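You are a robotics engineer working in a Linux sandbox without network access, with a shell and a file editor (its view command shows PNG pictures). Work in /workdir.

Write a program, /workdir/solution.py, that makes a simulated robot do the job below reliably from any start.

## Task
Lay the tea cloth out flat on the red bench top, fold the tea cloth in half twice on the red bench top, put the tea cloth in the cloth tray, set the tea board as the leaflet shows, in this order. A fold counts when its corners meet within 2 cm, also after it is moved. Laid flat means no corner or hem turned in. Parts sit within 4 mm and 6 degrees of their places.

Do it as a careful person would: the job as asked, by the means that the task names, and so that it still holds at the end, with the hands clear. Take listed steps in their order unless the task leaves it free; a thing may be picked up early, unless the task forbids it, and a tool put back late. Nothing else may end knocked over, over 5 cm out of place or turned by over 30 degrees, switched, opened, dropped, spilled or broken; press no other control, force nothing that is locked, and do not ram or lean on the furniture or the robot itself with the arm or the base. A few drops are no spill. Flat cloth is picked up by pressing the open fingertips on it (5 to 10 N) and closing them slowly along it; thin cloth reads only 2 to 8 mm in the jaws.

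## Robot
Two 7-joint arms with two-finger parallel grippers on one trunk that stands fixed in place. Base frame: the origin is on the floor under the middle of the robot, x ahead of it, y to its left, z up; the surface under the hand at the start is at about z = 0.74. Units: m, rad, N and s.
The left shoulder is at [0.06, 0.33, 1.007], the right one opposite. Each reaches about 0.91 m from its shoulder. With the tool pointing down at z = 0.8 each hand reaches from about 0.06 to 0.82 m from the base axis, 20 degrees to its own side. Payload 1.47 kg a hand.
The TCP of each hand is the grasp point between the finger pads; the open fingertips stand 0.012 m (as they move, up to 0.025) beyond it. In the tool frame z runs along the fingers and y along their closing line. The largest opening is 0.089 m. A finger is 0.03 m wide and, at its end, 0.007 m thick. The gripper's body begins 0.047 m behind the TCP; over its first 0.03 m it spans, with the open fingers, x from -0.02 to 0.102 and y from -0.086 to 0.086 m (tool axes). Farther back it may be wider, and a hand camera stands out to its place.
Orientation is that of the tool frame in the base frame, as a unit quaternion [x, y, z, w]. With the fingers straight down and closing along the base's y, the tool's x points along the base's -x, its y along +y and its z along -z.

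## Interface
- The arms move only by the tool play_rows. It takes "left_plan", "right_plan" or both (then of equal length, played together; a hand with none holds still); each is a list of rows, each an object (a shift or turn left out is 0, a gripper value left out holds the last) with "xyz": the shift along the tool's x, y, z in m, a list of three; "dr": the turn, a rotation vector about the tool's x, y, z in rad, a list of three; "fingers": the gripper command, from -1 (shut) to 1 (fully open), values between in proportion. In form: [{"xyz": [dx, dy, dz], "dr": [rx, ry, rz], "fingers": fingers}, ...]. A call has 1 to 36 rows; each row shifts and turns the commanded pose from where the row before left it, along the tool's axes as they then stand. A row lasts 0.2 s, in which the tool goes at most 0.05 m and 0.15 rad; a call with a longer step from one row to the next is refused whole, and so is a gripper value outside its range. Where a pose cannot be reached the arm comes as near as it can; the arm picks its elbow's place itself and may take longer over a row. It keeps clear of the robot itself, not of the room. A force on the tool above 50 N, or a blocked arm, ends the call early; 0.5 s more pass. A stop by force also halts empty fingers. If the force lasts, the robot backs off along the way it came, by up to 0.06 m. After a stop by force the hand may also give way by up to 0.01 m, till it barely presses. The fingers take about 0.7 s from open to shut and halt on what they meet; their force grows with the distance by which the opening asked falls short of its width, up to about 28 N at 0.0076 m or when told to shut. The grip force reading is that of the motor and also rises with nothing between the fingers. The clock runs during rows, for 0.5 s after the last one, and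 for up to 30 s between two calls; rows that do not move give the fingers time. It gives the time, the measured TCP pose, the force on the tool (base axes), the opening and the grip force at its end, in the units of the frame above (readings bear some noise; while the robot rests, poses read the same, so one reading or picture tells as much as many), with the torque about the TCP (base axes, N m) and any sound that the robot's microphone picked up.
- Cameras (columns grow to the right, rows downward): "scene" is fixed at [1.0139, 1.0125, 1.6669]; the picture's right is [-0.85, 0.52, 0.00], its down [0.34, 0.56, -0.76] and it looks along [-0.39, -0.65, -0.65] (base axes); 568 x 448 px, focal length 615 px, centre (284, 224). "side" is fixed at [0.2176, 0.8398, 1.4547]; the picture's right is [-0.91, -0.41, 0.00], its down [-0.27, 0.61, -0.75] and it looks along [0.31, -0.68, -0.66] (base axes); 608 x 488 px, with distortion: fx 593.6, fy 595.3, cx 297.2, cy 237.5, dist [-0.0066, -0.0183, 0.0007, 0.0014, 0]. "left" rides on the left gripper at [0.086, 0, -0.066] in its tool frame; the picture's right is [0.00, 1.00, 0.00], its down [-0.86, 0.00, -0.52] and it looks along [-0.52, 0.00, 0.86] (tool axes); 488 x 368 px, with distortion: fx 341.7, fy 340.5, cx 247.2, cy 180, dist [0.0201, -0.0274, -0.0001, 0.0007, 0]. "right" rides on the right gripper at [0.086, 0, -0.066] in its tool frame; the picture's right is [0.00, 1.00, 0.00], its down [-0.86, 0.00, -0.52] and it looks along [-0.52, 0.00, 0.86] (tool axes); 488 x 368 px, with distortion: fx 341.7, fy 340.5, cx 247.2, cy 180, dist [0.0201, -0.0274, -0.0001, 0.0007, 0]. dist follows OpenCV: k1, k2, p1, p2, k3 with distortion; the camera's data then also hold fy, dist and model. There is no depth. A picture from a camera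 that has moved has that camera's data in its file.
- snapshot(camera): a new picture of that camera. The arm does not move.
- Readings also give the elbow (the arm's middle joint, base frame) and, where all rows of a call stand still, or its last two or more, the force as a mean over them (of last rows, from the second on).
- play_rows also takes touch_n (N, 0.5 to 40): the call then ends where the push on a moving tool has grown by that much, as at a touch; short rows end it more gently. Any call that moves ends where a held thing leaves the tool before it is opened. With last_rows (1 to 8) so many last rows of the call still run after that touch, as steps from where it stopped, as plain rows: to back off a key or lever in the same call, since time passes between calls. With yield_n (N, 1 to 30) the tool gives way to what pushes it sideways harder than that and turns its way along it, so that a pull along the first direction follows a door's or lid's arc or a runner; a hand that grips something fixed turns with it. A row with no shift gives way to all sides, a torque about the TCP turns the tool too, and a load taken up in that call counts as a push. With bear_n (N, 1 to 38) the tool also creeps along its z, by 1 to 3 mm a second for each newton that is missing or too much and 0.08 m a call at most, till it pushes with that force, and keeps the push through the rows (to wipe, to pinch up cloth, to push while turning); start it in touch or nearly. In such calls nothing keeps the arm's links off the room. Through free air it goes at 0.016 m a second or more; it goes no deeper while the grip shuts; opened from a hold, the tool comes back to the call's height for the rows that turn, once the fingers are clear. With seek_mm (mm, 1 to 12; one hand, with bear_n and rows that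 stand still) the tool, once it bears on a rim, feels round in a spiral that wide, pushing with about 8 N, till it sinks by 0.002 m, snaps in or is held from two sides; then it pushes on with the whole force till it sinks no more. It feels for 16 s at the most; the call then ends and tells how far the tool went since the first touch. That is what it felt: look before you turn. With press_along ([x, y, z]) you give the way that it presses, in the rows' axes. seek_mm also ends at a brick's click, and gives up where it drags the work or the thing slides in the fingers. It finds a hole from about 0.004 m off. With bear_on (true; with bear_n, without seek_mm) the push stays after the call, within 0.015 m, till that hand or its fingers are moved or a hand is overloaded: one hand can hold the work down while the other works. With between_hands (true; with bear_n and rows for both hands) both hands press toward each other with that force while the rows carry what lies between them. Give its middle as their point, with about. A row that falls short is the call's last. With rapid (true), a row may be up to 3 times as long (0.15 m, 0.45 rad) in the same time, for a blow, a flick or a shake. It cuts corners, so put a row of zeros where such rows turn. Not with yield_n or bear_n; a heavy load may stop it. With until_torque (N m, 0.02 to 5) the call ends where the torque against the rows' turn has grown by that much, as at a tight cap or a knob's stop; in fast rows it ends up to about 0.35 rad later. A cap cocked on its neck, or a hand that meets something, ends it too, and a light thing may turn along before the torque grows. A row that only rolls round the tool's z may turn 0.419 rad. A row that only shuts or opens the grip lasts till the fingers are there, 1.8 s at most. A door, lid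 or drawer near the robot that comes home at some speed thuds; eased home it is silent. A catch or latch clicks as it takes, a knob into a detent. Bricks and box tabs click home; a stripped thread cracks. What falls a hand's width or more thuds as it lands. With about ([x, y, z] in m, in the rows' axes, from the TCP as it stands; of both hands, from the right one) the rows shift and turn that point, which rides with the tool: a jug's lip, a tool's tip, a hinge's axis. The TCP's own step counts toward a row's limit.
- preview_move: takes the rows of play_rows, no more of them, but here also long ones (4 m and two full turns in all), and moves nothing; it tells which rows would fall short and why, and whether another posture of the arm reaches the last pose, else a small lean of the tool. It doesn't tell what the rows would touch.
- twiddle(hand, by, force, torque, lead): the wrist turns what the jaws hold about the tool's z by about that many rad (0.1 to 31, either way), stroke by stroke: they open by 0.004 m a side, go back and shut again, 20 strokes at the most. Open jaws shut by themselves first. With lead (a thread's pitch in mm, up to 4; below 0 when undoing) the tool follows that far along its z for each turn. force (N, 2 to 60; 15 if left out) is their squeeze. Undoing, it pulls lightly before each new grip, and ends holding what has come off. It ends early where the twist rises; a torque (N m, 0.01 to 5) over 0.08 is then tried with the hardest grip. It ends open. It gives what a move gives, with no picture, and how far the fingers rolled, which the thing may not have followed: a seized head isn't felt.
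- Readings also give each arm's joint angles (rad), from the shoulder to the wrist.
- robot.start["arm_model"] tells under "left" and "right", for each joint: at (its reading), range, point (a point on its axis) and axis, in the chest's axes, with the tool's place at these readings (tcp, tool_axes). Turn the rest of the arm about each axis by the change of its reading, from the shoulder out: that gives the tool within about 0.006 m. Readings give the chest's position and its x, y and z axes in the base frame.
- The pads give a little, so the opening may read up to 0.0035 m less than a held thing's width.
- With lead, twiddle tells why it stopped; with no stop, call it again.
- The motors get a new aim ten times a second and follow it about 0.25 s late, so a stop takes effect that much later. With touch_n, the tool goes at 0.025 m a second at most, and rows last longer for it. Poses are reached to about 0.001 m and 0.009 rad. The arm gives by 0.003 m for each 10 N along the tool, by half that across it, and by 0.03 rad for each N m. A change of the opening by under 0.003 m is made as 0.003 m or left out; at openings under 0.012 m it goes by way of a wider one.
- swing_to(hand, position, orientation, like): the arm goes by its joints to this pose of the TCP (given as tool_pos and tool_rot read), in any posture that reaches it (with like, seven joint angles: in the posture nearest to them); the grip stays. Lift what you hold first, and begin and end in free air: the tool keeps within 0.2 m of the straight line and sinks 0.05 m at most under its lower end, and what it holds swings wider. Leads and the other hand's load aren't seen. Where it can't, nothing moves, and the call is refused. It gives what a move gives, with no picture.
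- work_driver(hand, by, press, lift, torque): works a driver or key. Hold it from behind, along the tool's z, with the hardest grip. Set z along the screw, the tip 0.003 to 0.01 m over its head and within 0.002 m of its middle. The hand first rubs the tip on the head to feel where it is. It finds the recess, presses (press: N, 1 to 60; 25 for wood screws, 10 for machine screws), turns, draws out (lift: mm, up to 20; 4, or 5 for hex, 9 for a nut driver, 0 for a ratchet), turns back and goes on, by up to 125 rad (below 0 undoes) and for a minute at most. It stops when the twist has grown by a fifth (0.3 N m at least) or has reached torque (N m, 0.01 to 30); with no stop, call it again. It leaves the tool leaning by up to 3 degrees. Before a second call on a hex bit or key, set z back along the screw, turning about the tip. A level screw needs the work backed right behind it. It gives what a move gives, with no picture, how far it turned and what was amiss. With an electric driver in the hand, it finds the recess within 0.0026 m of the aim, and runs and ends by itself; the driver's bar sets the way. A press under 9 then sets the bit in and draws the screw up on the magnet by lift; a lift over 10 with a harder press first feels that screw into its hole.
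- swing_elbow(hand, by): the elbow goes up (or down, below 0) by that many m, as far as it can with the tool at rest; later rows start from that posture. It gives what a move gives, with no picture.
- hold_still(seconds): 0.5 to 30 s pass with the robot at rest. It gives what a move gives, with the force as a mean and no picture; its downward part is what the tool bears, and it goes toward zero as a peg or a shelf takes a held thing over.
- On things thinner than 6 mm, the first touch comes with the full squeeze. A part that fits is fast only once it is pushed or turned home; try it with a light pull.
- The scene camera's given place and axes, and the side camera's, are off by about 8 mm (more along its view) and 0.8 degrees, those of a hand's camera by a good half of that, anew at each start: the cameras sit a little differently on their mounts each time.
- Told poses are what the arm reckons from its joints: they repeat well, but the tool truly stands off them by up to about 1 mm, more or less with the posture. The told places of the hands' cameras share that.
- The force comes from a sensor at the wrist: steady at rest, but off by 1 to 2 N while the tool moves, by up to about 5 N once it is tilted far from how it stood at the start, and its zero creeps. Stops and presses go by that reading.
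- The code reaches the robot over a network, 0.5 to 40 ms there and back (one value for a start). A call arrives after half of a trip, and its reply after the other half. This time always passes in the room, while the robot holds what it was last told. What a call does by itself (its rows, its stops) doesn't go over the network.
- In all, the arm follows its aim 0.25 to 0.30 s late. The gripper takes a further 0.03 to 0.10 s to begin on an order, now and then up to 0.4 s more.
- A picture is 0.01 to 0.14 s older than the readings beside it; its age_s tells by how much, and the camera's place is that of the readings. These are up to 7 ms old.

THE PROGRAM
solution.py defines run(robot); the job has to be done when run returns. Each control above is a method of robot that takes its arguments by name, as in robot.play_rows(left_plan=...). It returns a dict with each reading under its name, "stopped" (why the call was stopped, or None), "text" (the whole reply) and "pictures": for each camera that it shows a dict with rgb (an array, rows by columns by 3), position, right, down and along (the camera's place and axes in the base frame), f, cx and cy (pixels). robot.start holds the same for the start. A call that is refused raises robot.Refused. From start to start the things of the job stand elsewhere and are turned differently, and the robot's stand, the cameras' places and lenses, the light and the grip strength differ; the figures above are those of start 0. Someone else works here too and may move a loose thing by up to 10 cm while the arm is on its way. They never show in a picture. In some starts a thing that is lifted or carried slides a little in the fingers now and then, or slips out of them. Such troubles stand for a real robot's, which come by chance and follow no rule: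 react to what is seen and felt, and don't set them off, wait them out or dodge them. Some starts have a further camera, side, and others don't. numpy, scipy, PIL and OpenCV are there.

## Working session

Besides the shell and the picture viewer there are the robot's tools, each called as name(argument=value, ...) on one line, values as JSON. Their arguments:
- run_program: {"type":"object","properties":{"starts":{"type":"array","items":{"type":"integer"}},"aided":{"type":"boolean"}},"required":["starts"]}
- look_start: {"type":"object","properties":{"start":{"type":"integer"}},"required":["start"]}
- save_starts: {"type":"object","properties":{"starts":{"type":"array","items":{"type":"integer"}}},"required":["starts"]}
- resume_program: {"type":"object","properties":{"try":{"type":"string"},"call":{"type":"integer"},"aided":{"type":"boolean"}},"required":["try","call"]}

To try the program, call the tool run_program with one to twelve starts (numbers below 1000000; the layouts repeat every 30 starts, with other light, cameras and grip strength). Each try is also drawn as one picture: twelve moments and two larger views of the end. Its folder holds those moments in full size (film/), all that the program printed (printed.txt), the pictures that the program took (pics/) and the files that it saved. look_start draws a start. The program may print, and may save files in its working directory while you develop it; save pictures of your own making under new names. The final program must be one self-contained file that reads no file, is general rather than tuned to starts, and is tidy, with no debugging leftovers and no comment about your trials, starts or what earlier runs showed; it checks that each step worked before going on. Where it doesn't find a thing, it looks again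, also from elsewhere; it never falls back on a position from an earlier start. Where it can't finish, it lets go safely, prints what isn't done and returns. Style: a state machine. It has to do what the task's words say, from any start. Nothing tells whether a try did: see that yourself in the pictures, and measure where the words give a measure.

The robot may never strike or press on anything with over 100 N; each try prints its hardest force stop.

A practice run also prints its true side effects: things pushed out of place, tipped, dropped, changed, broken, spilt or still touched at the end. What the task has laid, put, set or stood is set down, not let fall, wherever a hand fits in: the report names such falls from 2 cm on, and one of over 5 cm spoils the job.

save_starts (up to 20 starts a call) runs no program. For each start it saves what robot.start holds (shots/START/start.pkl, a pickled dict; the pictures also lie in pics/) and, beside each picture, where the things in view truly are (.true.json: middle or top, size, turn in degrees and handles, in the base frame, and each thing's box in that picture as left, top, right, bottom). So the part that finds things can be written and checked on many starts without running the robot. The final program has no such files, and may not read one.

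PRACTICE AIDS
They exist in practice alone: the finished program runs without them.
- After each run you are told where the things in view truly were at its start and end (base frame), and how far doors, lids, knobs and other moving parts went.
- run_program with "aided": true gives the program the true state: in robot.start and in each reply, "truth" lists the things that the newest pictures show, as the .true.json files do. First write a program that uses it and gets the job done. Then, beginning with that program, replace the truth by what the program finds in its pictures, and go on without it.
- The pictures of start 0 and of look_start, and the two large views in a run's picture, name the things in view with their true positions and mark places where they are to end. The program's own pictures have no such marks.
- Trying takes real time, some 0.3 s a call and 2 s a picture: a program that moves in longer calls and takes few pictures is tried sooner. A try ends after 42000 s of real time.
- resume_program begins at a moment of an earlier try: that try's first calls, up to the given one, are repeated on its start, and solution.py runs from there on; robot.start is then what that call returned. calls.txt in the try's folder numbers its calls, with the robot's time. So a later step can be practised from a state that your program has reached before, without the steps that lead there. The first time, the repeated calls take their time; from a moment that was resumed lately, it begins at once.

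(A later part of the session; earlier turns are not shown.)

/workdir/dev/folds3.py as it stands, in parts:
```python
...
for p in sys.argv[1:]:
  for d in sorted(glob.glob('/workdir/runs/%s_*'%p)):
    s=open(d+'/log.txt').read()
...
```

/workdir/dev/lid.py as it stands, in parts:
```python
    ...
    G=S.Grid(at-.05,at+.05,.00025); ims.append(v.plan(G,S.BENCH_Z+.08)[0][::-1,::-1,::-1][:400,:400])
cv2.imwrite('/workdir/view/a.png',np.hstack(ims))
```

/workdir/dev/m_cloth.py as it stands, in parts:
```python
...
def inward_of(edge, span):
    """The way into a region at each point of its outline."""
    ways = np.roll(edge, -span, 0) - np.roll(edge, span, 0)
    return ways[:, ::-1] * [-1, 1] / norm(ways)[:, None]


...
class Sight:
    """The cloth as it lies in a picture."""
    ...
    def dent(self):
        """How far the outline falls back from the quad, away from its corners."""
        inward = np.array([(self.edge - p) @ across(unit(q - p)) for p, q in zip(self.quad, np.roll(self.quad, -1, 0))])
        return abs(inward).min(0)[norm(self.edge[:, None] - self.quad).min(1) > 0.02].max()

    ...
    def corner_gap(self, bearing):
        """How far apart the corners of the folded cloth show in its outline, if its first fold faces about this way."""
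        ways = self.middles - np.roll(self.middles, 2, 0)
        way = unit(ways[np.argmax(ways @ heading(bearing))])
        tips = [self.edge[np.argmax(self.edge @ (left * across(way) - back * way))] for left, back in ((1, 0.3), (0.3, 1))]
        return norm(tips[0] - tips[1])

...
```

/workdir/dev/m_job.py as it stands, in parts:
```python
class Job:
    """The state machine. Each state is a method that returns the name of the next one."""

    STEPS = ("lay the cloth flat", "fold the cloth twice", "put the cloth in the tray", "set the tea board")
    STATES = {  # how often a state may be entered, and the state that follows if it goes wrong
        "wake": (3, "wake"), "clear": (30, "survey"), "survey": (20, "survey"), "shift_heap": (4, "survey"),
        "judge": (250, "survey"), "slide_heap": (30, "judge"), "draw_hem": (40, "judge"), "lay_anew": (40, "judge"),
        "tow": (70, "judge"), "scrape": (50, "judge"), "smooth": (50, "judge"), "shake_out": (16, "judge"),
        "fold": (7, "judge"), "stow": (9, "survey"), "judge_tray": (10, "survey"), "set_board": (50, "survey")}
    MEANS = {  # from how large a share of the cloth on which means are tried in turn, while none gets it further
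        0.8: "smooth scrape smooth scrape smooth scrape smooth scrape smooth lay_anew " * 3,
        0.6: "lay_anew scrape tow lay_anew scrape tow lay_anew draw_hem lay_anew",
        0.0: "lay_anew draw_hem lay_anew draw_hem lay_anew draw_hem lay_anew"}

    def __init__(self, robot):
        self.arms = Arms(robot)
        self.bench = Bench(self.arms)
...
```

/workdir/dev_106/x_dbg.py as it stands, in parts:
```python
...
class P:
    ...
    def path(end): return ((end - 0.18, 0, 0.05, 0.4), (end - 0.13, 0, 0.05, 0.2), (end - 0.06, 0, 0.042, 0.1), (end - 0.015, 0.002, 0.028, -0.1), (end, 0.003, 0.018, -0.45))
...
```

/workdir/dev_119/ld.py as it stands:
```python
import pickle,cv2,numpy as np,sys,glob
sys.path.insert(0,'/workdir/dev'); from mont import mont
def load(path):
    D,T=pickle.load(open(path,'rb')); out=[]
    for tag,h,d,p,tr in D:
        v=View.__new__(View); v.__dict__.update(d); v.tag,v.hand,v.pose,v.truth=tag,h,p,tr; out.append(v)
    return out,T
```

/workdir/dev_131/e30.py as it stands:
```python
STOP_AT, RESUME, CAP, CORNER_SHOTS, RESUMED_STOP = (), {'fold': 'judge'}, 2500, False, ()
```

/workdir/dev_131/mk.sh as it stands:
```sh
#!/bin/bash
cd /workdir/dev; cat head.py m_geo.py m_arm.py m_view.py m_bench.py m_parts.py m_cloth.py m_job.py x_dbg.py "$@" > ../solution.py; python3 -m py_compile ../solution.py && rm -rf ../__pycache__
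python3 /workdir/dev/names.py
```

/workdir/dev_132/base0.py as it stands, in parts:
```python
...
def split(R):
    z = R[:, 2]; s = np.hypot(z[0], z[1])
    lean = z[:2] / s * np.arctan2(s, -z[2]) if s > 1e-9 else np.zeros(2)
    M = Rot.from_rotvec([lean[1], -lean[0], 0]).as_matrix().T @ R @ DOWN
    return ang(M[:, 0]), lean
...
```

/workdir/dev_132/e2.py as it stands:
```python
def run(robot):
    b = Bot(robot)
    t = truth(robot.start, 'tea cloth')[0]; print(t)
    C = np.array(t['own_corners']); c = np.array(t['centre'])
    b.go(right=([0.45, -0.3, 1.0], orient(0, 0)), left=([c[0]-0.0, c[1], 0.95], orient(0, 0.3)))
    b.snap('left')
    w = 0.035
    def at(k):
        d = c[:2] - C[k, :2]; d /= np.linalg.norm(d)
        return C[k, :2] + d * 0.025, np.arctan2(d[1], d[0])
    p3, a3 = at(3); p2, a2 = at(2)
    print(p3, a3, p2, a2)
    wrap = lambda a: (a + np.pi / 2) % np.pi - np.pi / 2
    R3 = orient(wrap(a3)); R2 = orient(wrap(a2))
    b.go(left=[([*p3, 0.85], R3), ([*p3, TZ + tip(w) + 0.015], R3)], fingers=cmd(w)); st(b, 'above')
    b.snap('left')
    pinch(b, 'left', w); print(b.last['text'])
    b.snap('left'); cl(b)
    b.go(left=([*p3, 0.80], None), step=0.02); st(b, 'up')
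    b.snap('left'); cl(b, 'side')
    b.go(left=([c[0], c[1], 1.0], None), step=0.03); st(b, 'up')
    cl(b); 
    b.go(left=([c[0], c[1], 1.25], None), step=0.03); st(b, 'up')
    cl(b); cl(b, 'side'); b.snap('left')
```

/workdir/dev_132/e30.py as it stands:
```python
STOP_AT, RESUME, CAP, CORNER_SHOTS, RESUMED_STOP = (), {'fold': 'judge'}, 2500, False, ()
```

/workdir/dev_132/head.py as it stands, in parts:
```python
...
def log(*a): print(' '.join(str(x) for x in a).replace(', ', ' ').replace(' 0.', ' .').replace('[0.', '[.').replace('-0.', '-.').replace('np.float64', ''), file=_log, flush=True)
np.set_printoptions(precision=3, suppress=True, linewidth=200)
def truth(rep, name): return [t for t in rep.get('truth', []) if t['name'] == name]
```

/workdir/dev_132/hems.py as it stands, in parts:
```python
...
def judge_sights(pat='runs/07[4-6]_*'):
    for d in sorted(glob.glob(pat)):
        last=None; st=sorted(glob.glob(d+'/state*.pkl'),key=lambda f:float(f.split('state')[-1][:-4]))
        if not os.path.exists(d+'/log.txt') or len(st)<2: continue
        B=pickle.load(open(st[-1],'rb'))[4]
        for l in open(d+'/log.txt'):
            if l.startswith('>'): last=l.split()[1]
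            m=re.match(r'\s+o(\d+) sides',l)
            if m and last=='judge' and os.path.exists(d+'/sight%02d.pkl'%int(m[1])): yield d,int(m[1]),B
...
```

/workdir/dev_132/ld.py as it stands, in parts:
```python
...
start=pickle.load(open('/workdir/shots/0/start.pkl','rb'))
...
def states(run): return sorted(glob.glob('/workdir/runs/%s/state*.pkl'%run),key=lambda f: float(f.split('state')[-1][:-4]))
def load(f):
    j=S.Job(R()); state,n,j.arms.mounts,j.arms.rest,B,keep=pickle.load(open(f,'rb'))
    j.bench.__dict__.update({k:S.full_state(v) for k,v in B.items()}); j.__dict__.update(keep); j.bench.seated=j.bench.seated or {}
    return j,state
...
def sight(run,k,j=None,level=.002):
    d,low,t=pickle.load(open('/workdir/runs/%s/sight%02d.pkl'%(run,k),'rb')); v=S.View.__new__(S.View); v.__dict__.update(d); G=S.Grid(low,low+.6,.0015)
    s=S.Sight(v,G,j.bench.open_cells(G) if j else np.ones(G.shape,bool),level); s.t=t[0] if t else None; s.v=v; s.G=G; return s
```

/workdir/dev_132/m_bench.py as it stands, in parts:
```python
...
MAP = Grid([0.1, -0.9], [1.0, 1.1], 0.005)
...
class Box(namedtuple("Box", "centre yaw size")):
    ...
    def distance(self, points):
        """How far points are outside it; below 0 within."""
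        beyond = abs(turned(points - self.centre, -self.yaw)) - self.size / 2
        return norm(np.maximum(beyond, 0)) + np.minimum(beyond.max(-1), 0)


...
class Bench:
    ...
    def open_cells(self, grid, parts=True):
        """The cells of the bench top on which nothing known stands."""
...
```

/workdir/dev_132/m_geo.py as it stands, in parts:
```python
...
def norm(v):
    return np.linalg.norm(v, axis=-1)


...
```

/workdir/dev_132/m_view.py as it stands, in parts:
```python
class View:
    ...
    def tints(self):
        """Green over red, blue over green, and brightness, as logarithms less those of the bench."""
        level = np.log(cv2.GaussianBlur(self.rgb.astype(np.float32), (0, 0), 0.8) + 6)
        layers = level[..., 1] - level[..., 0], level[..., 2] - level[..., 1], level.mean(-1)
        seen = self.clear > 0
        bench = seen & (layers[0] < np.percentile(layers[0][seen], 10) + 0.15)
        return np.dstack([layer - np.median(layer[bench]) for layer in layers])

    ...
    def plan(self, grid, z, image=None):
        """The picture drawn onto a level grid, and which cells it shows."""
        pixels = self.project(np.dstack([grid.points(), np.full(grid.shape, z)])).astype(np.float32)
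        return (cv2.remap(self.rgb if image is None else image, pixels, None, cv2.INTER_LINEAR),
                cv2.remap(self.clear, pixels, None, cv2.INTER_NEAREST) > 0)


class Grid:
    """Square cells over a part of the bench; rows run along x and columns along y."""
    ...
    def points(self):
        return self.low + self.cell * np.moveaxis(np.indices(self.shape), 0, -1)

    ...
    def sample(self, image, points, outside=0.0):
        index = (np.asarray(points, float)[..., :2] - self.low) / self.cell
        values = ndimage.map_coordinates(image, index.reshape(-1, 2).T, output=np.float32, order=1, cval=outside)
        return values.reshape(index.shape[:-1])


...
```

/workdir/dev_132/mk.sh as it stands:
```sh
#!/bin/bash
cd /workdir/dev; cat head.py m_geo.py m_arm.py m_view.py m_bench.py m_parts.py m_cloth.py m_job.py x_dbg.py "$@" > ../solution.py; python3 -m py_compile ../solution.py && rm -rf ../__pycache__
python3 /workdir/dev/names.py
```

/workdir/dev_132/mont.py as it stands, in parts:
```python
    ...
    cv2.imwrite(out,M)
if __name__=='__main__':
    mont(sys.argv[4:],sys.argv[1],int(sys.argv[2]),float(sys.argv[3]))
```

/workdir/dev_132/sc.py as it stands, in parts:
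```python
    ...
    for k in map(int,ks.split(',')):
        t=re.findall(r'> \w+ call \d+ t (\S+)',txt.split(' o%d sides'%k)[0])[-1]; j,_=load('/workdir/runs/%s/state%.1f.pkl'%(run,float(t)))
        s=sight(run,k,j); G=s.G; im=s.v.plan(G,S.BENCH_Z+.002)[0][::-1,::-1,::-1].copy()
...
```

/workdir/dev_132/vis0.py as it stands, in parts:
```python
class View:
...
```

```bash
cd /workdir; cat runs/134_*/log.txt
```

```text
clock 06:11:28
track (0.58 .69 2.67) q3 0 mid None
   swung [.45  .039] [-.1   .07  .76  1.97 -.06  1.12 -.9 ] [.12 .3  1.3 ]
   start [.451 .041] [-.05  .23  .72  2.12 -.2   .85 -.78] [.17 .3  1.28]
    [.55 .15] [-.1   .32  .48  1.96 -.19  .91 -.26] [.2  .32 1.27]
    [.58 .3 ] [-.24  .29  .32  1.98 -.12  .89 -.11] [.19 .35 1.27]
    [.58  .449] [-.46  .32  .26  1.92 -.11  .9  -.29] [.19 .38 1.27]
    [.57  .581] [-.64  .43  .21  1.77 -.1   .95 -.73] [.2  .42 1.25]
    [.58  .689] [-.74  .65  .18  1.41 -.12  1.09 -1.01] [.23 .47 1.21]
track (0.58 .69 2.67) q3 -.5 mid None
   swung [.449 .039] [ .31  .06  .34  1.97 -.02  1.12 -.91] [.12 .29 1.3 ]
   start [.451 .041] [ .32  .18  .33  2.12 -.07  .84 -.88] [.15 .28 1.29]
    [.55  .149] [ .22  .29  .14  1.97 -.05  .89 -.36] [.19 .29 1.27]
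    [.58 .3 ] [ .07  .28 -.02  1.98  .01  .88 -.19] [.19 .32 1.27]
    [.58 .45] [-.12  .32 -.12  1.92  .04  .9  -.4 ] [.2  .35 1.27]
    [.569 .58 ] [-.33  .42 -.15  1.77  .07  .96 -.84] [.22 .39 1.25]
    [.58 .69] [-.5   .65 -.14  1.41  .1   1.09 -1.13] [.25 .44 1.21]
track (0.58 .69 2.67) q3 .4 mid None
   swung [.45 .04] [-.53  .15  1.22  1.97 -.15  1.13 -.82] [.14 .32 1.29]
   start [.451 .04 ] [-.35  .35  1.05  2.1  -.39  .9  -.64] [.19 .33 1.27]
    [.551 .15 ] [-.37  .39  .78  1.96 -.34  .92 -.16] [.21 .35 1.26]
    [.58 .3 ] [-.54  .34  .65  1.97 -.26  .91 -.01] [.2  .37 1.27]
    [.58  .449] [-.74  .37  .57  1.92 -.25  .92 -.2 ] [.19 .41 1.26]
    [.57 .58] [-.92  .48  .53  1.77 -.28  .98 -.61] [.19 .45 1.25]
    [.58 .69] [-.94  .7   .47  1.4  -.33  1.12 -.89] [.21 .5  1.2 ]
track (0.58 .69 2.67) q3 0 mid .1
   swung [.45  .039] [-.1   .07  .76  1.97 -.06  1.12 -.89] [.12 .3  1.3 ]
   start [.449 .041] [-.05  .23  .72  2.12 -.2   .86 -.79] [.17 .3  1.28]
    [.551 .15 ] [-.1   .32  .48  1.96 -.19  .9  -.26] [.2  .32 1.27]
   elbow [.551 .15 ] [-.1   .32  .48  1.96 -.19  .9  -.26] [.2  .32 1.27]
    [.58 .3 ] [-.24  .29  .32  1.98 -.11  .89 -.1 ] [.19 .35 1.27]
   elbow [.58 .3 ] [-.24  .29  .32  1.98 -.11  .89 -.1 ] [.19 .35 1.27]
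    [.58  .451] [-.41  .32  .2   1.92 -.09  .9  -.31] [.19 .38 1.27]
   elbow [.58 .45] [-.41  .32  .2   1.93 -.09  .9  -.31] [.19 .38 1.27]
    [.569 .58 ] [-.63  .43  .2   1.77 -.1   .95 -.73] [.2  .42 1.25]
   elbow [.569 .58 ] [-.63  .43  .2   1.77 -.1   .95 -.73] [.2  .42 1.25]
    [.581 .69 ] [-.73  .66  .17  1.4  -.12  1.1  -1.01] [.23 .47 1.21]
   elbow [.581 .69 ] [-.73  .66  .17  1.41 -.12  1.09 -1.01] [.23 .47 1.21]
track (0.4 .88 4.15) q3 0 mid None
   swung [ .459 -.161] [ .88  .59  .02  1.22 -.01  1.34  .05] [.19 .17 1.22]
   start [ .46 -.16] [ .86  .64  .03  1.42 -.02  1.08  .05] [.2  .16 1.21]
    [.48 .05] [ .66  .23 -.08  2.05  .02  .86  .03] [.15 .26 1.28]
    [.46 .25] [ .45 -.06 -.25  2.41 -.02  .79 -.03] [.09 .33 1.3 ]
    [.45  .451] [ .18 -.07 -.48  2.41 -.04  .79 -.11] [.09 .35 1.3 ]
    [.451 .649] [-.03  .3  -.69  2.04  .24  .89 -.29] [.18 .37 1.28]
    [.401 .88 ] [-.58  .8  -.65  1.31  .49  1.18 -.27] [.24 .49 1.18]
track (0.4 .88 4.15) q3 -.5 mid None
   swung [ .462 -.159] [ .92  .59 -.06  1.22  .03  1.34  .03] [.19 .17 1.22]
   start [ .459 -.162] [ .92  .65 -.04  1.42  .03  1.08  .03] [.19 .16 1.21]
    [.48 .05] [ .74  .23 -.16  2.05  .04  .86  .02] [.15 .26 1.28]
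    [.46  .251] [ .52 -.07 -.33  2.41 -.03  .79 -.02] [.1  .33 1.3 ]
    [.45 .45] [ .26 -.07 -.55  2.41 -.06  .8  -.09] [.09 .35 1.3 ]
    [.451 .649] [ .03  .32 -.76  2.04  .28  .9  -.34] [.19 .36 1.27]
    [.399 .88 ] [-.55  .83 -.72  1.31  .55  1.21 -.29] [.25 .49 1.18]
track (0.4 .88 4.15) q3 .4 mid None
   swung [ .461 -.158] [ .92  .58 -.05  1.23  .03  1.33  .02] [.19 .17 1.22]
   start [ .459 -.162] [ .92  .65 -.04  1.41  .03  1.08  .03] [.19 .16 1.21]
    [.479 .05 ] [ .73  .23 -.15  2.05  .04  .86  .02] [.15 .26 1.28]
    [.46  .251] [ .52 -.07 -.32  2.42 -.03  .79 -.02] [.09 .33 1.3 ]
    [.45 .45] [ .25 -.07 -.55  2.41 -.05  .79 -.1 ] [.09 .35 1.3 ]
    [.45  .649] [ .05  .31 -.78  2.05  .28  .89 -.33] [.19 .36 1.27]
    [.4  .88] [-.56  .83 -.7   1.29  .53  1.21 -.28] [.25 .49 1.18]
track (0.4 .88 4.15) q3 0 mid .1
   swung [ .461 -.159] [ .86  .58  .04  1.23 -.02  1.33  .05] [.19 .17 1.22]
   start [ .46 -.16] [ .85  .65  .04  1.42 -.03  1.08  .06] [.2  .16 1.21]
    [.478 .049] [ .65  .23 -.06  2.05  .01  .86  .04] [.16 .26 1.28]
   elbow [.479 .048] [ .65  .23 -.06  2.05  .01  .86  .04] [.16 .26 1.28]
    [.459 .25 ] [ .44 -.07 -.24  2.42 -.02  .79 -.02] [.09 .33 1.3 ]
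   elbow [.459 .25 ] [ .44 -.07 -.24  2.42 -.02  .79 -.02] [.09 .33 1.3 ]
    [.45 .45] [ .17 -.07 -.47  2.41 -.04  .79 -.11] [.09 .35 1.3 ]
   elbow [.45 .45] [ .17 -.07 -.47  2.41 -.04  .79 -.11] [.09 .35 1.3 ]
    [.449 .651] [-.04  .3  -.69  2.04  .25  .89 -.3 ] [.18 .37 1.27]
   elbow [.449 .65 ] [-.04  .3  -.69  2.04  .24  .88 -.3 ] [.18 .37 1.27]
    [.4  .88] [-.57  .81 -.68  1.31  .52  1.19 -.28] [.24 .49 1.18]
   elbow [.4  .88] [-.78  .72 -.35  1.32  .25  1.13 -.14] [.21 .51 1.19]
track (0.46 -.16 2.3) q3 0 mid None
   swung [.399 .881] [-1.    .65 -.02  1.11  .01  1.38 -.02] [.18 .52 1.21]
   start [.401 .88 ] [-.99  .7  -.03  1.32  .02  1.12 -.02] [.18 .52 1.2 ]
    [.449 .65 ] [-.78  .22  .1   2.06 -.03  .85 -.1 ] [.15 .41 1.28]
    [.45 .45] [-.57 -.06  .27  2.41  .03  .79 -.16] [.09 .34 1.3 ]
    [.46  .251] [-.3  -.07  .5   2.41  .05  .8  -.08] [.09 .31 1.3 ]
    [.48 .05] [-.1   .3   .73  2.04 -.26  .89  .23] [.19 .31 1.27]
    [ .46  -.161] [ .4   .76  .7   1.4  -.5   1.16  .32] [.26 .21 1.19]
```

```bash
cd /workdir; cat > dev/notch.py <<'E'
import sys,re; sys.path.insert(0,'/workdir/dev')
from ld import *
def stacks(pres):
  for pre in pres:
    for d in sorted(glob.glob('/workdir/runs/%s_*'%pre)):
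      run=d.split('/')[-1]; st=states(run)
      if not st: continue
      last=None
      for l in open(d+'/log.txt'):
        if l.startswith('>'): last=l.split()[1]; t=l.split()[5]
        m=re.match(r'\s+o(\d+) sides',l)
        if m and last in('fold','judge_tray') and os.path.exists(d+'/sight%02d.pkl'%int(m[1])):
            D,low,tr=pickle.load(open(d+'/sight%02d.pkl'%int(m[1]),'rb'))
            if not tr: continue
            C=np.array(tr[0]['own_corners'])
            if S.norm(C-C[0]).max()>.08: continue
            j=load(d+'/state%.1f.pkl'%float(t))[0]
            v=S.View.__new__(S.View); v.__dict__.update(D); G=S.Grid(low,low+.6,.0015)
            s=S.Sight(v,G,j.bench.tray.distance(G.points())<.04,.013) if last=='judge_tray' else S.Sight(v,G,j.bench.open_cells(G),.008)
            yield run,int(m[1]),last,v,G,s,C,(j.bench.track[1][-1] if last=='judge_tray' else 0)
if __name__=='__main__':
  out=[]
  for run,k,last,v,G,s,C,b in stacks(sys.argv[1:]):
    true=1000*S.norm(C[:,None]-C).max(); n=1000*s.corner_gap(b)
    if n>15 or true>17:
        print(run,k,last,'true %.0f notch %.0f ptp %.0f dent %.0f'%(true,n,1000*np.ptp(s.sides),1000*s.dent()))
        g=S.Grid(s.centre-.12,s.centre+.12,.0007); lev=.013 if last=='judge_tray' else .008; im=v.plan(g,.74+lev)[0][...,::-1].copy()
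        for p in s.edge: im[tuple(((p-g.low)/g.cell).round().astype(int).clip(0,340))]=(0,255,0)
        cv2.putText(im,'%s.%s %d/%d'%(run[:3],run[-3:],true,n),(5,15),0,.5,(0,255,255),1); out.append(im[:342,:342])
  out+=[0*out[0]]*(-len(out)%5); cv2.imwrite('/workdir/view/a.png',np.vstack([np.hstack(out[i:i+5]) for i in range(0,len(out),5)]))
E
bash dev/mk.sh e30.py; python3 dev/notch.py 123 124 132 133
```

```text
clock 06:13:46
123_start346 13 fold true 20 notch 8 ptp 6 dent 1
123_start346 15 judge_tray true 18 notch 10 ptp 5 dent 2
123_start348 38 fold true 24 notch 26 ptp 7 dent 1
123_start349 25 fold true 17 notch 15 ptp 6 dent 2
123_start349 27 judge_tray true 15 notch 15 ptp 4 dent 3
123_start351 13 fold true 17 notch 16 ptp 7 dent 2
123_start352 23 fold true 20 notch 10 ptp 3 dent 1
123_start352 25 judge_tray true 23 notch 7 ptp 8 dent 2
123_start353 14 fold true 15 notch 16 ptp 5 dent 2
124_start377 20 fold true 15 notch 19 ptp 4 dent 1
124_start378 24 fold true 22 notch 18 ptp 3 dent 1
124_start378 26 judge_tray true 25 notch 24 ptp 18 dent 5
124_start378 27 judge_tray true 25 notch 24 ptp 19 dent 5
124_start384 31 fold true 23 notch 8 ptp 11 dent 1
124_start384 33 judge_tray true 31 notch 9 ptp 21 dent 3
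124_start390 60 fold true 32 notch 19 ptp 10 dent 1
124_start390 62 judge_tray true 32 notch 10 ptp 6 dent 3
124_start397 20 judge_tray true 13 notch 21 ptp 6 dent 2
124_start397 21 judge_tray true 13 notch 15 ptp 4 dent 2
124_start397 60 fold true 19 notch 8 ptp 4 dent 1
132_start402 16 fold true 13 notch 18 ptp 7 dent 2
132_start405 16 fold true 25 notch 22 ptp 5 dent 1
132_start408 20 judge_tray true 15 notch 16 ptp 12 dent 3
132_start409 27 fold true 17 notch 12 ptp 4 dent 2
132_start409 29 judge_tray true 20 notch 14 ptp 7 dent 2
132_start412 16 judge_tray true 17 notch 18 ptp 9 dent 4
132_start413 12 fold true 20 notch 18 ptp 13 dent 2
133_start415 17 judge_tray true 6 notch 27 ptp 5 dent 5
133_start424 13 fold true 9 notch 15 ptp 6 dent 2
```

View /workdir/view/a.png

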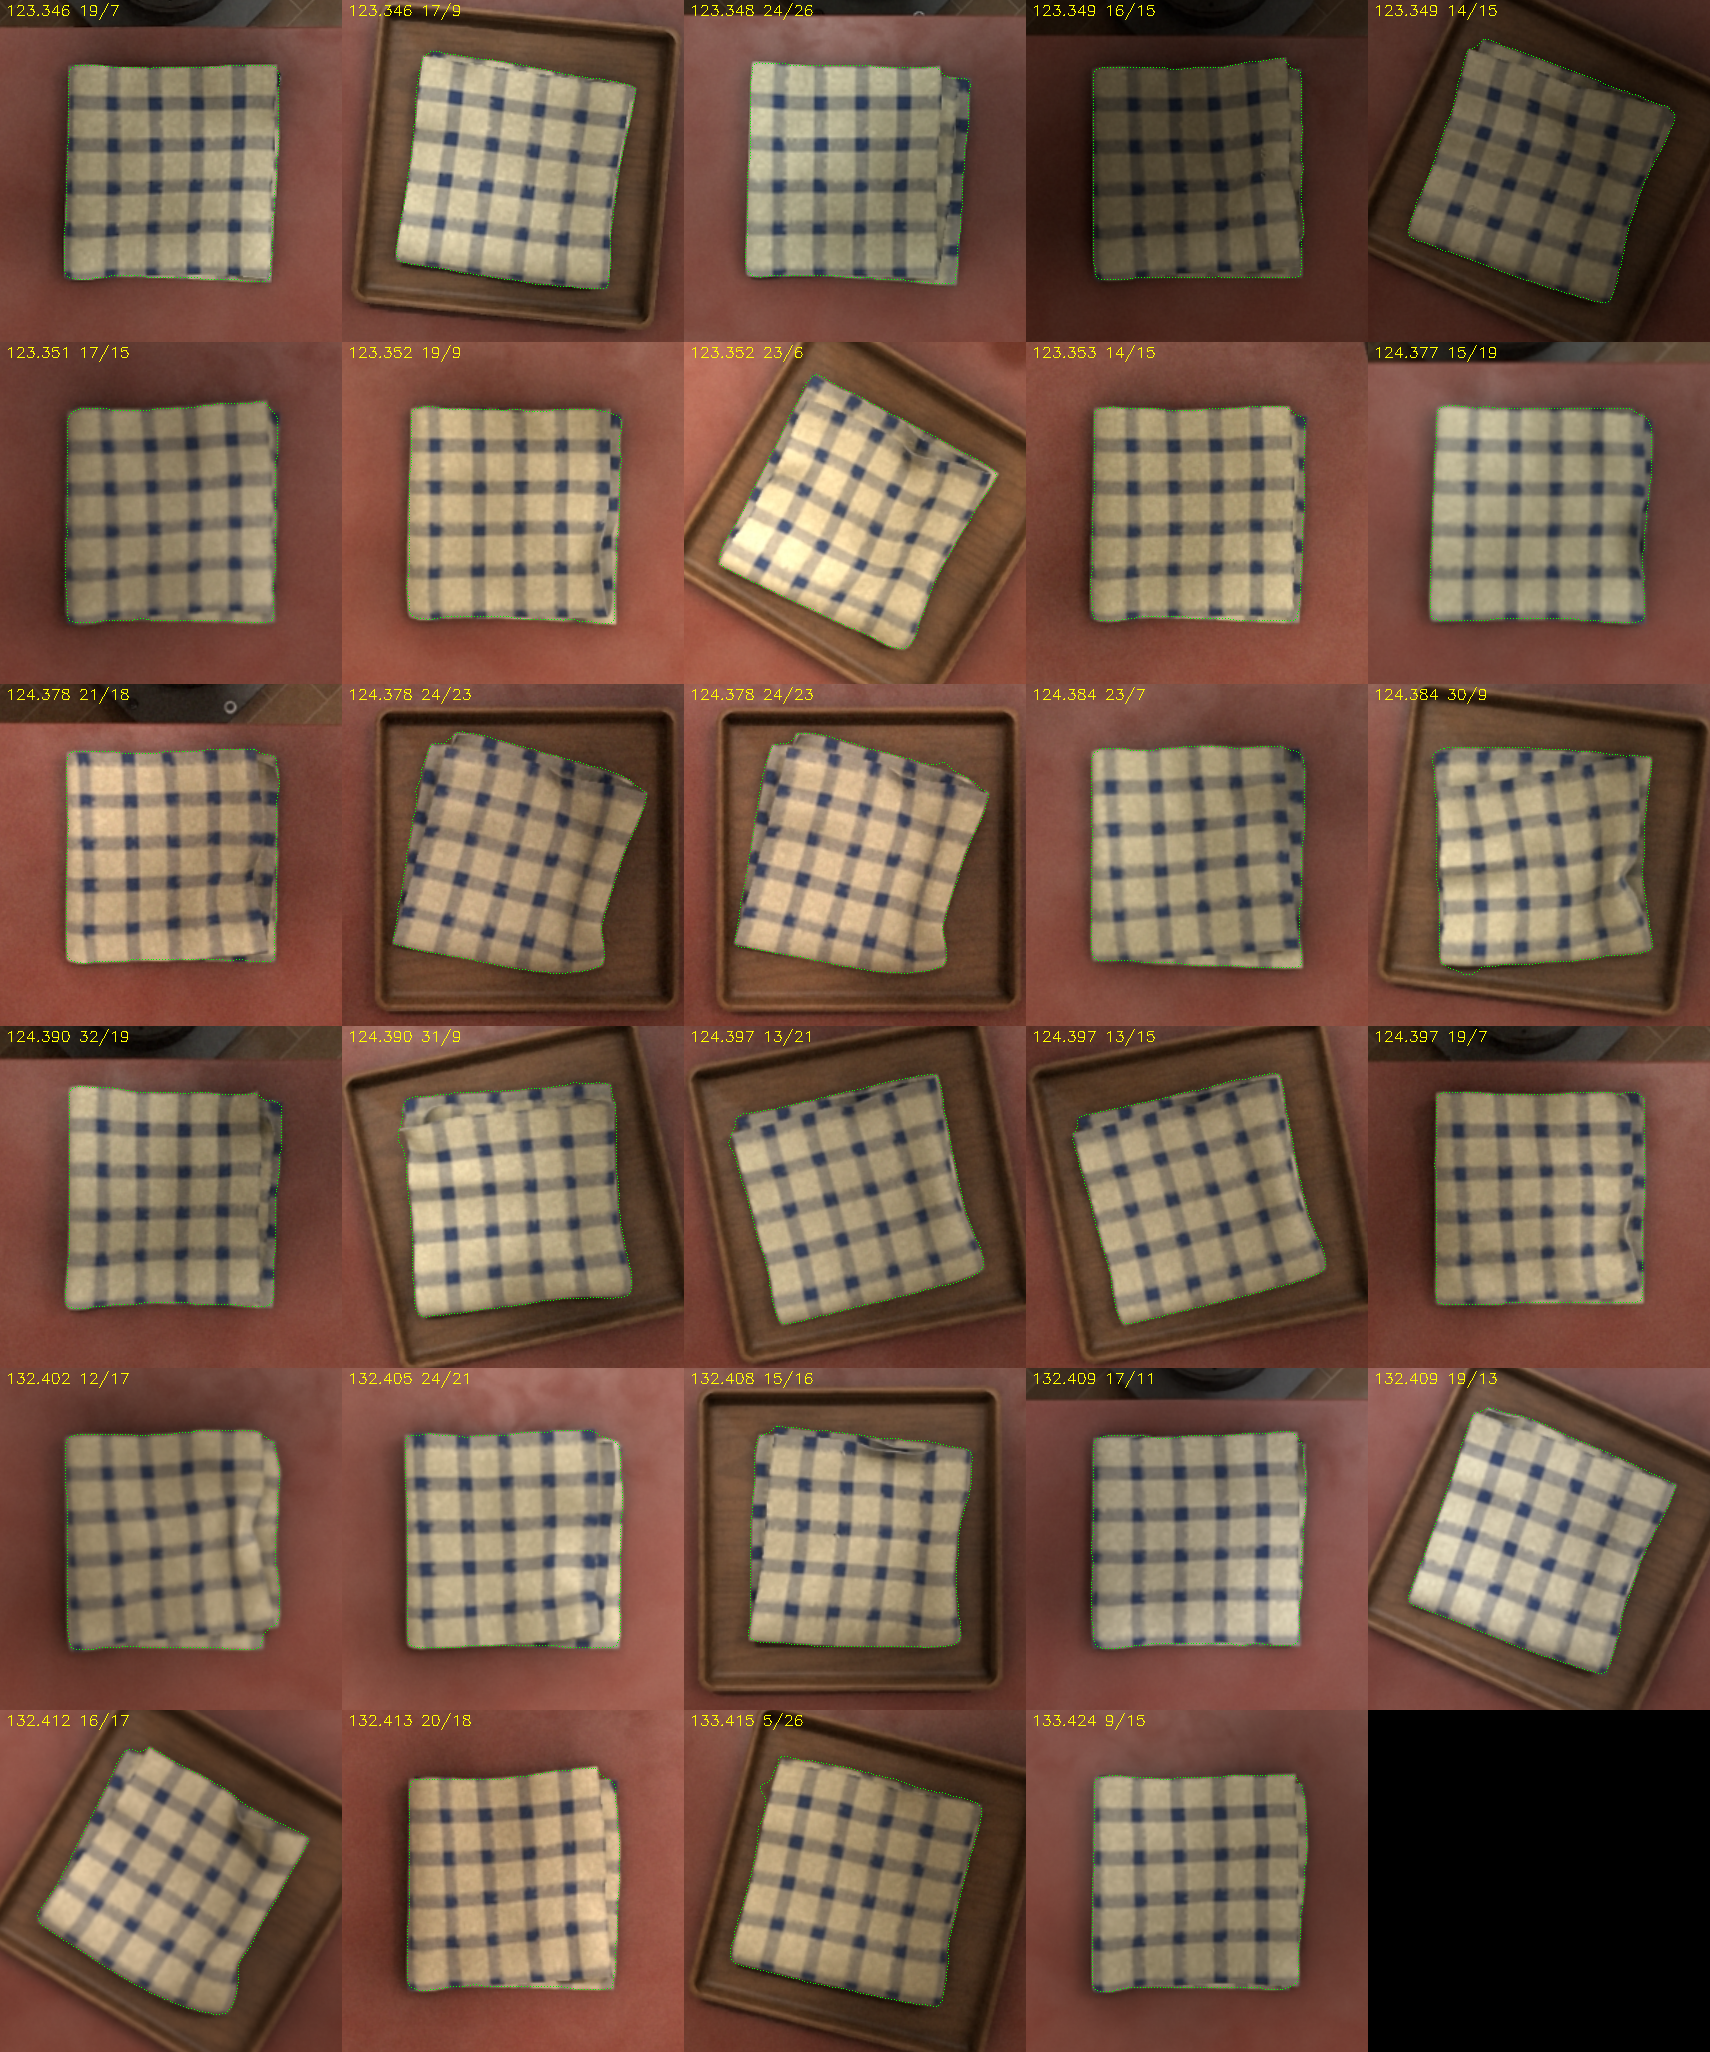

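```bash
cd /workdir; grep -A12 "def tints" dev/m_view.py; cat > /tmp/g.py <<'E'
import sys; sys.path.insert(0,'/workdir/dev')
from notch import *
for run,k,last,v,G,s,C,b in stacks(['124','132','133']):
    if last!='judge_tray': continue
    im=v.plan(G,.753,v.tints())[0][...,0]; inw=S.inward_of(s.edge,5)
    o=G.sample(im,s.edge-.006*inw); i=G.sample(im,s.edge+.005*inw)
    print(run,np.percentile(o,[50,98]).round(2),np.percentile(i,[2,10,50]).round(2))
E
python3 /tmp/g.py
```

```text
    def tints(self):
        """Green over red, blue over green, and brightness, as logarithms less those of the bench."""
        level = np.log(cv2.GaussianBlur(self.rgb.astype(np.float32), (0, 0), 0.8) + 6)
        layers = level[..., 1] - level[..., 0], level[..., 2] - level[..., 1], level.mean(-1)
        seen = self.clear > 0
        bench = seen & (layers[0] < np.percentile(layers[0][seen], 10) + 0.15)
        return np.dstack([layer - np.median(layer[bench]) for layer in layers])

    def seat(self, mount):
        """Corrects the told place of the camera by a shift and a turn in its own axes."""
        eye, axes = self.told
        self.eye, self.axes = eye + axes @ mount[:3], axes @ Rot.from_rotvec(mount[3:]).as_matrix()
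        return self
clock 06:14:22
124_start377 [0.23 0.27] [0.43 0.43 0.44]
124_start378 [0.24 0.27] [0.42 0.44 0.46]
124_start378 [0.23 0.27] [0.41 0.43 0.46]
124_start384 [0.23 0.28] [0.4  0.43 0.46]
124_start385 [0.24 0.28] [0.43 0.44 0.47]
124_start386 [0.21 0.25] [0.41 0.42 0.44]
124_start387 [0.21 0.25] [0.42 0.43 0.44]
124_start388 [0.21 0.25] [0.43 0.43 0.44]
124_start389 [0.22 0.25] [0.43 0.43 0.45]
124_start390 [0.24 0.28] [0.41 0.42 0.46]
124_start397 [0.23 0.27] [0.43 0.44 0.47]
124_start397 [0.23 0.26] [0.44 0.44 0.47]
132_start402 [0.22 0.27] [0.42 0.43 0.44]
132_start403 [0.21 0.27] [0.41 0.43 0.45]
132_start404 [0.24 0.27] [0.43 0.44 0.47]
132_start406 [0.22 0.25] [0.42 0.43 0.45]
132_start407 [0.22 0.27] [0.43 0.43 0.44]
132_start408 [0.24 0.27] [0.4  0.42 0.45]
132_start409 [0.22 0.26] [0.42 0.43 0.45]
132_start410 [0.22 0.27] [0.43 0.44 0.45]
132_start411 [0.22 0.26] [0.42 0.44 0.45]
132_start412 [0.21 0.25] [0.41 0.43 0.44]
132_start413 [0.21 0.25] [0.42 0.43 0.45]
133_start414 [0.23 0.28] [0.34 0.44 0.45]
133_start415 [0.24 0.29] [0.44 0.45 0.47]
133_start415 [0.24 0.29] [0.44 0.45 0.47]
133_start416 [0.21 0.26] [0.41 0.42 0.44]
133_start417 [0.22 0.25] [0.43 0.44 0.45]
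133_start418 [0.21 0.25] [0.43 0.43 0.45]
133_start419 [0.22 0.25] [0.43 0.43 0.45]
133_start420 [0.22 0.26] [0.42 0.43 0.44]
133_start422 [0.22 0.25] [0.41 0.42 0.46]
133_start424 [0.22 0.27] [0.44 0.44 0.45]
133_start435 [0.23 0.27] [0.44 0.44 0.45]
```

```bash
cd /workdir; cat > /tmp/h.py <<'E'
import sys,re; sys.path.insert(0,'/workdir/dev')
from ld import *
R={}
for d in sorted(glob.glob('runs/12[34]_*')+glob.glob('runs/13[1-3]_*')):
    s=states(d[5:])
    if len(s)<2: continue
    j,st=load(s[1]); b=j.bench; n=int(re.search(r'start(\d+)',d)[1])
    if b.heap is None: continue
    H=S.MAP.points()[b.heap]
    R.setdefault(n%30,[]).append((n,len(b.loose),[(p.kind.name,int((S.norm(H-p.at)<p.kind.radius+.02).sum())) for p in b.loose if (S.norm(H-p.at)<p.kind.radius+.02).any()]))
for k in sorted(R): print(k,R[k])
E
python3 /tmp/h.py; grep -E "^relay|^slide|^shift|draw cost" runs/133_start439/log.txt runs/132_start409/log.txt | cut -c6-100 | head -50; ls runs/133_start439/pics | head -60 | grep png | tr '\n' ' '
```

```text
clock 06:14:49
0 [(390, 8, []), (390, 8, []), (420, 8, [])]
1 [(361, 8, [('caddy', 24)])]
2 [(422, 8, [])]
3 [(393, 8, []), (393, 8, [])]
4 [(424, 8, [])]
5 [(365, 8, [('lid', 38)]), (365, 8, [('lid', 38)])]
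6 [(426, 8, [])]
7 [(367, 8, []), (397, 8, []), (397, 8, [])]
8 [(398, 8, [])]
9 [(399, 8, [('lid', 2)])]
10 [(400, 8, [('lid', 10)])]
11 [(371, 8, [('cup', 31)]), (401, 8, [('cup', 29)])]
12 [(402, 8, [])]
13 [(403, 8, [])]
14 [(374, 8, []), (374, 8, []), (404, 8, [])]
15 [(405, 8, [('cup', 15)]), (435, 8, [('cup', 11)])]
16 [(346, 8, []), (406, 8, [])]
17 [(347, 8, []), (377, 8, []), (407, 8, [])]
18 [(348, 8, []), (378, 8, []), (348, 8, []), (378, 8, []), (408, 8, [])]
19 [(349, 8, [('pot', 21)]), (409, 8, [('lid', 6), ('pot', 26)]), (439, 8, [('lid', 8), ('pot', 24)])]
20 [(350, 8, []), (410, 8, [])]
21 [(351, 8, []), (411, 8, [])]
22 [(352, 8, []), (412, 8, [])]
23 [(353, 8, []), (413, 8, [])]
24 [(384, 8, []), (384, 8, []), (414, 8, [])]
25 [(385, 8, []), (415, 8, [])]
26 [(386, 8, []), (416, 8, [])]
27 [(387, 8, []), (417, 8, [])]
28 [(388, 8, []), (418, 8, [])]
29 [(389, 8, []), (419, 8, [])]
133_start439/log.txt:relay cup left [.587 .099] [.38 .4 ]
133_start439/log.txt:relay pot left [.493 .177] [.56 .76]
133_start439/log.txt:relay caddy left [.418 .055] [.38 .78]
133_start439/log.txt:relay cup left [ .614 -.06 ] [.48 .82]
133_start439/log.txt:relay strainer left [ .46  -.162] [.4  .88]
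133_start439/log.txt:relay cup left [.712 .198] [.38 .22]
133_start439/log.txt:relay lid left [.423 .327] [.38 .32]
133_start439/log.txt:relay lid left [.417 .336] [.38 .32]
133_start439/log.txt:relay cup left [ .494 -.016] [.74 .22]
133_start439/log.txt:slide [-.049 -.596] .0
133_start439/log.txt:slide [-.049 -.596] .0
133_start439/log.txt:draw cost 90.58
133_start439/log.txt:draw cost 66.22
133_start439/log.txt:draw cost 53.65
133_start439/log.txt:draw cost 75.90
133_start439/log.txt:draw cost 66.16
133_start439/log.txt:draw cost 53.59
133_start439/log.txt:draw cost 74.91
133_start439/log.txt:draw cost 90.20
133_start439/log.txt:draw cost 74.53
133_start439/log.txt:draw cost 53.36
133_start439/log.txt:draw cost 90.24
133_start439/log.txt:draw cost 65.68
133_start439/log.txt:draw cost .22
133_start439/log.txt:slide [-.018  .081] .08312787908133418
133_start439/log.txt:draw cost 1.26
133_start439/log.txt:draw cost 1.04
133_start439/log.txt:draw cost 1.14
133_start439/log.txt:draw cost 1.00
133_start439/log.txt:draw cost 1.31
133_start439/log.txt:draw cost .90
133_start439/log.txt:draw cost .21
133_start439/log.txt:draw cost .01
132_start409/log.txt:relay cup left [.583 .09 ] [.38 .4 ]
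132_start409/log.txt:relay pot left [.487 .172] [.54 .78]
132_start409/log.txt:relay caddy left [.417 .055] [.38 .78]
132_start409/log.txt:relay cup left [ .615 -.062] [.46 .84]
132_start409/log.txt:relay strainer left [ .461 -.172] [.38 .88]
132_start409/log.txt:relay lid left [.421 .328] [.38 .3 ]
132_start409/log.txt:relay cup left [ .495 -.023] [.38 .2 ]
132_start409/log.txt:slide [-.052 -.574] .0
132_start409/log.txt:slide [-.052 -.574] .0
132_start409/log.txt:draw cost 76.70
132_start409/log.txt:draw cost 44.77
132_start409/log.txt:draw cost 12.53
132_start409/log.txt:draw cost 44.87
132_start409/log.txt:draw cost 12.91
132_start409/log.txt:draw cost 76.70
132_start409/log.txt:draw cost 12.85
132_start409/log.txt:draw cost 76.62
000_left.png 000_right.png 000_scene.png 000_side.png 006_left.png 008_right.png 012_left.png 014_right.png 018_left.png 020_right.png 024_left.png 026_right.png 029_left.png 032_right.png 035_left.png 037_right.png 045_left.png 049_left.png 052_left.png 056_left.png 060_left.png 063_left.png 069_left.png 092_left.png 114_left.png 135_left.png 156_left.png 194_left.png 196_right.png 199_left.png 
```

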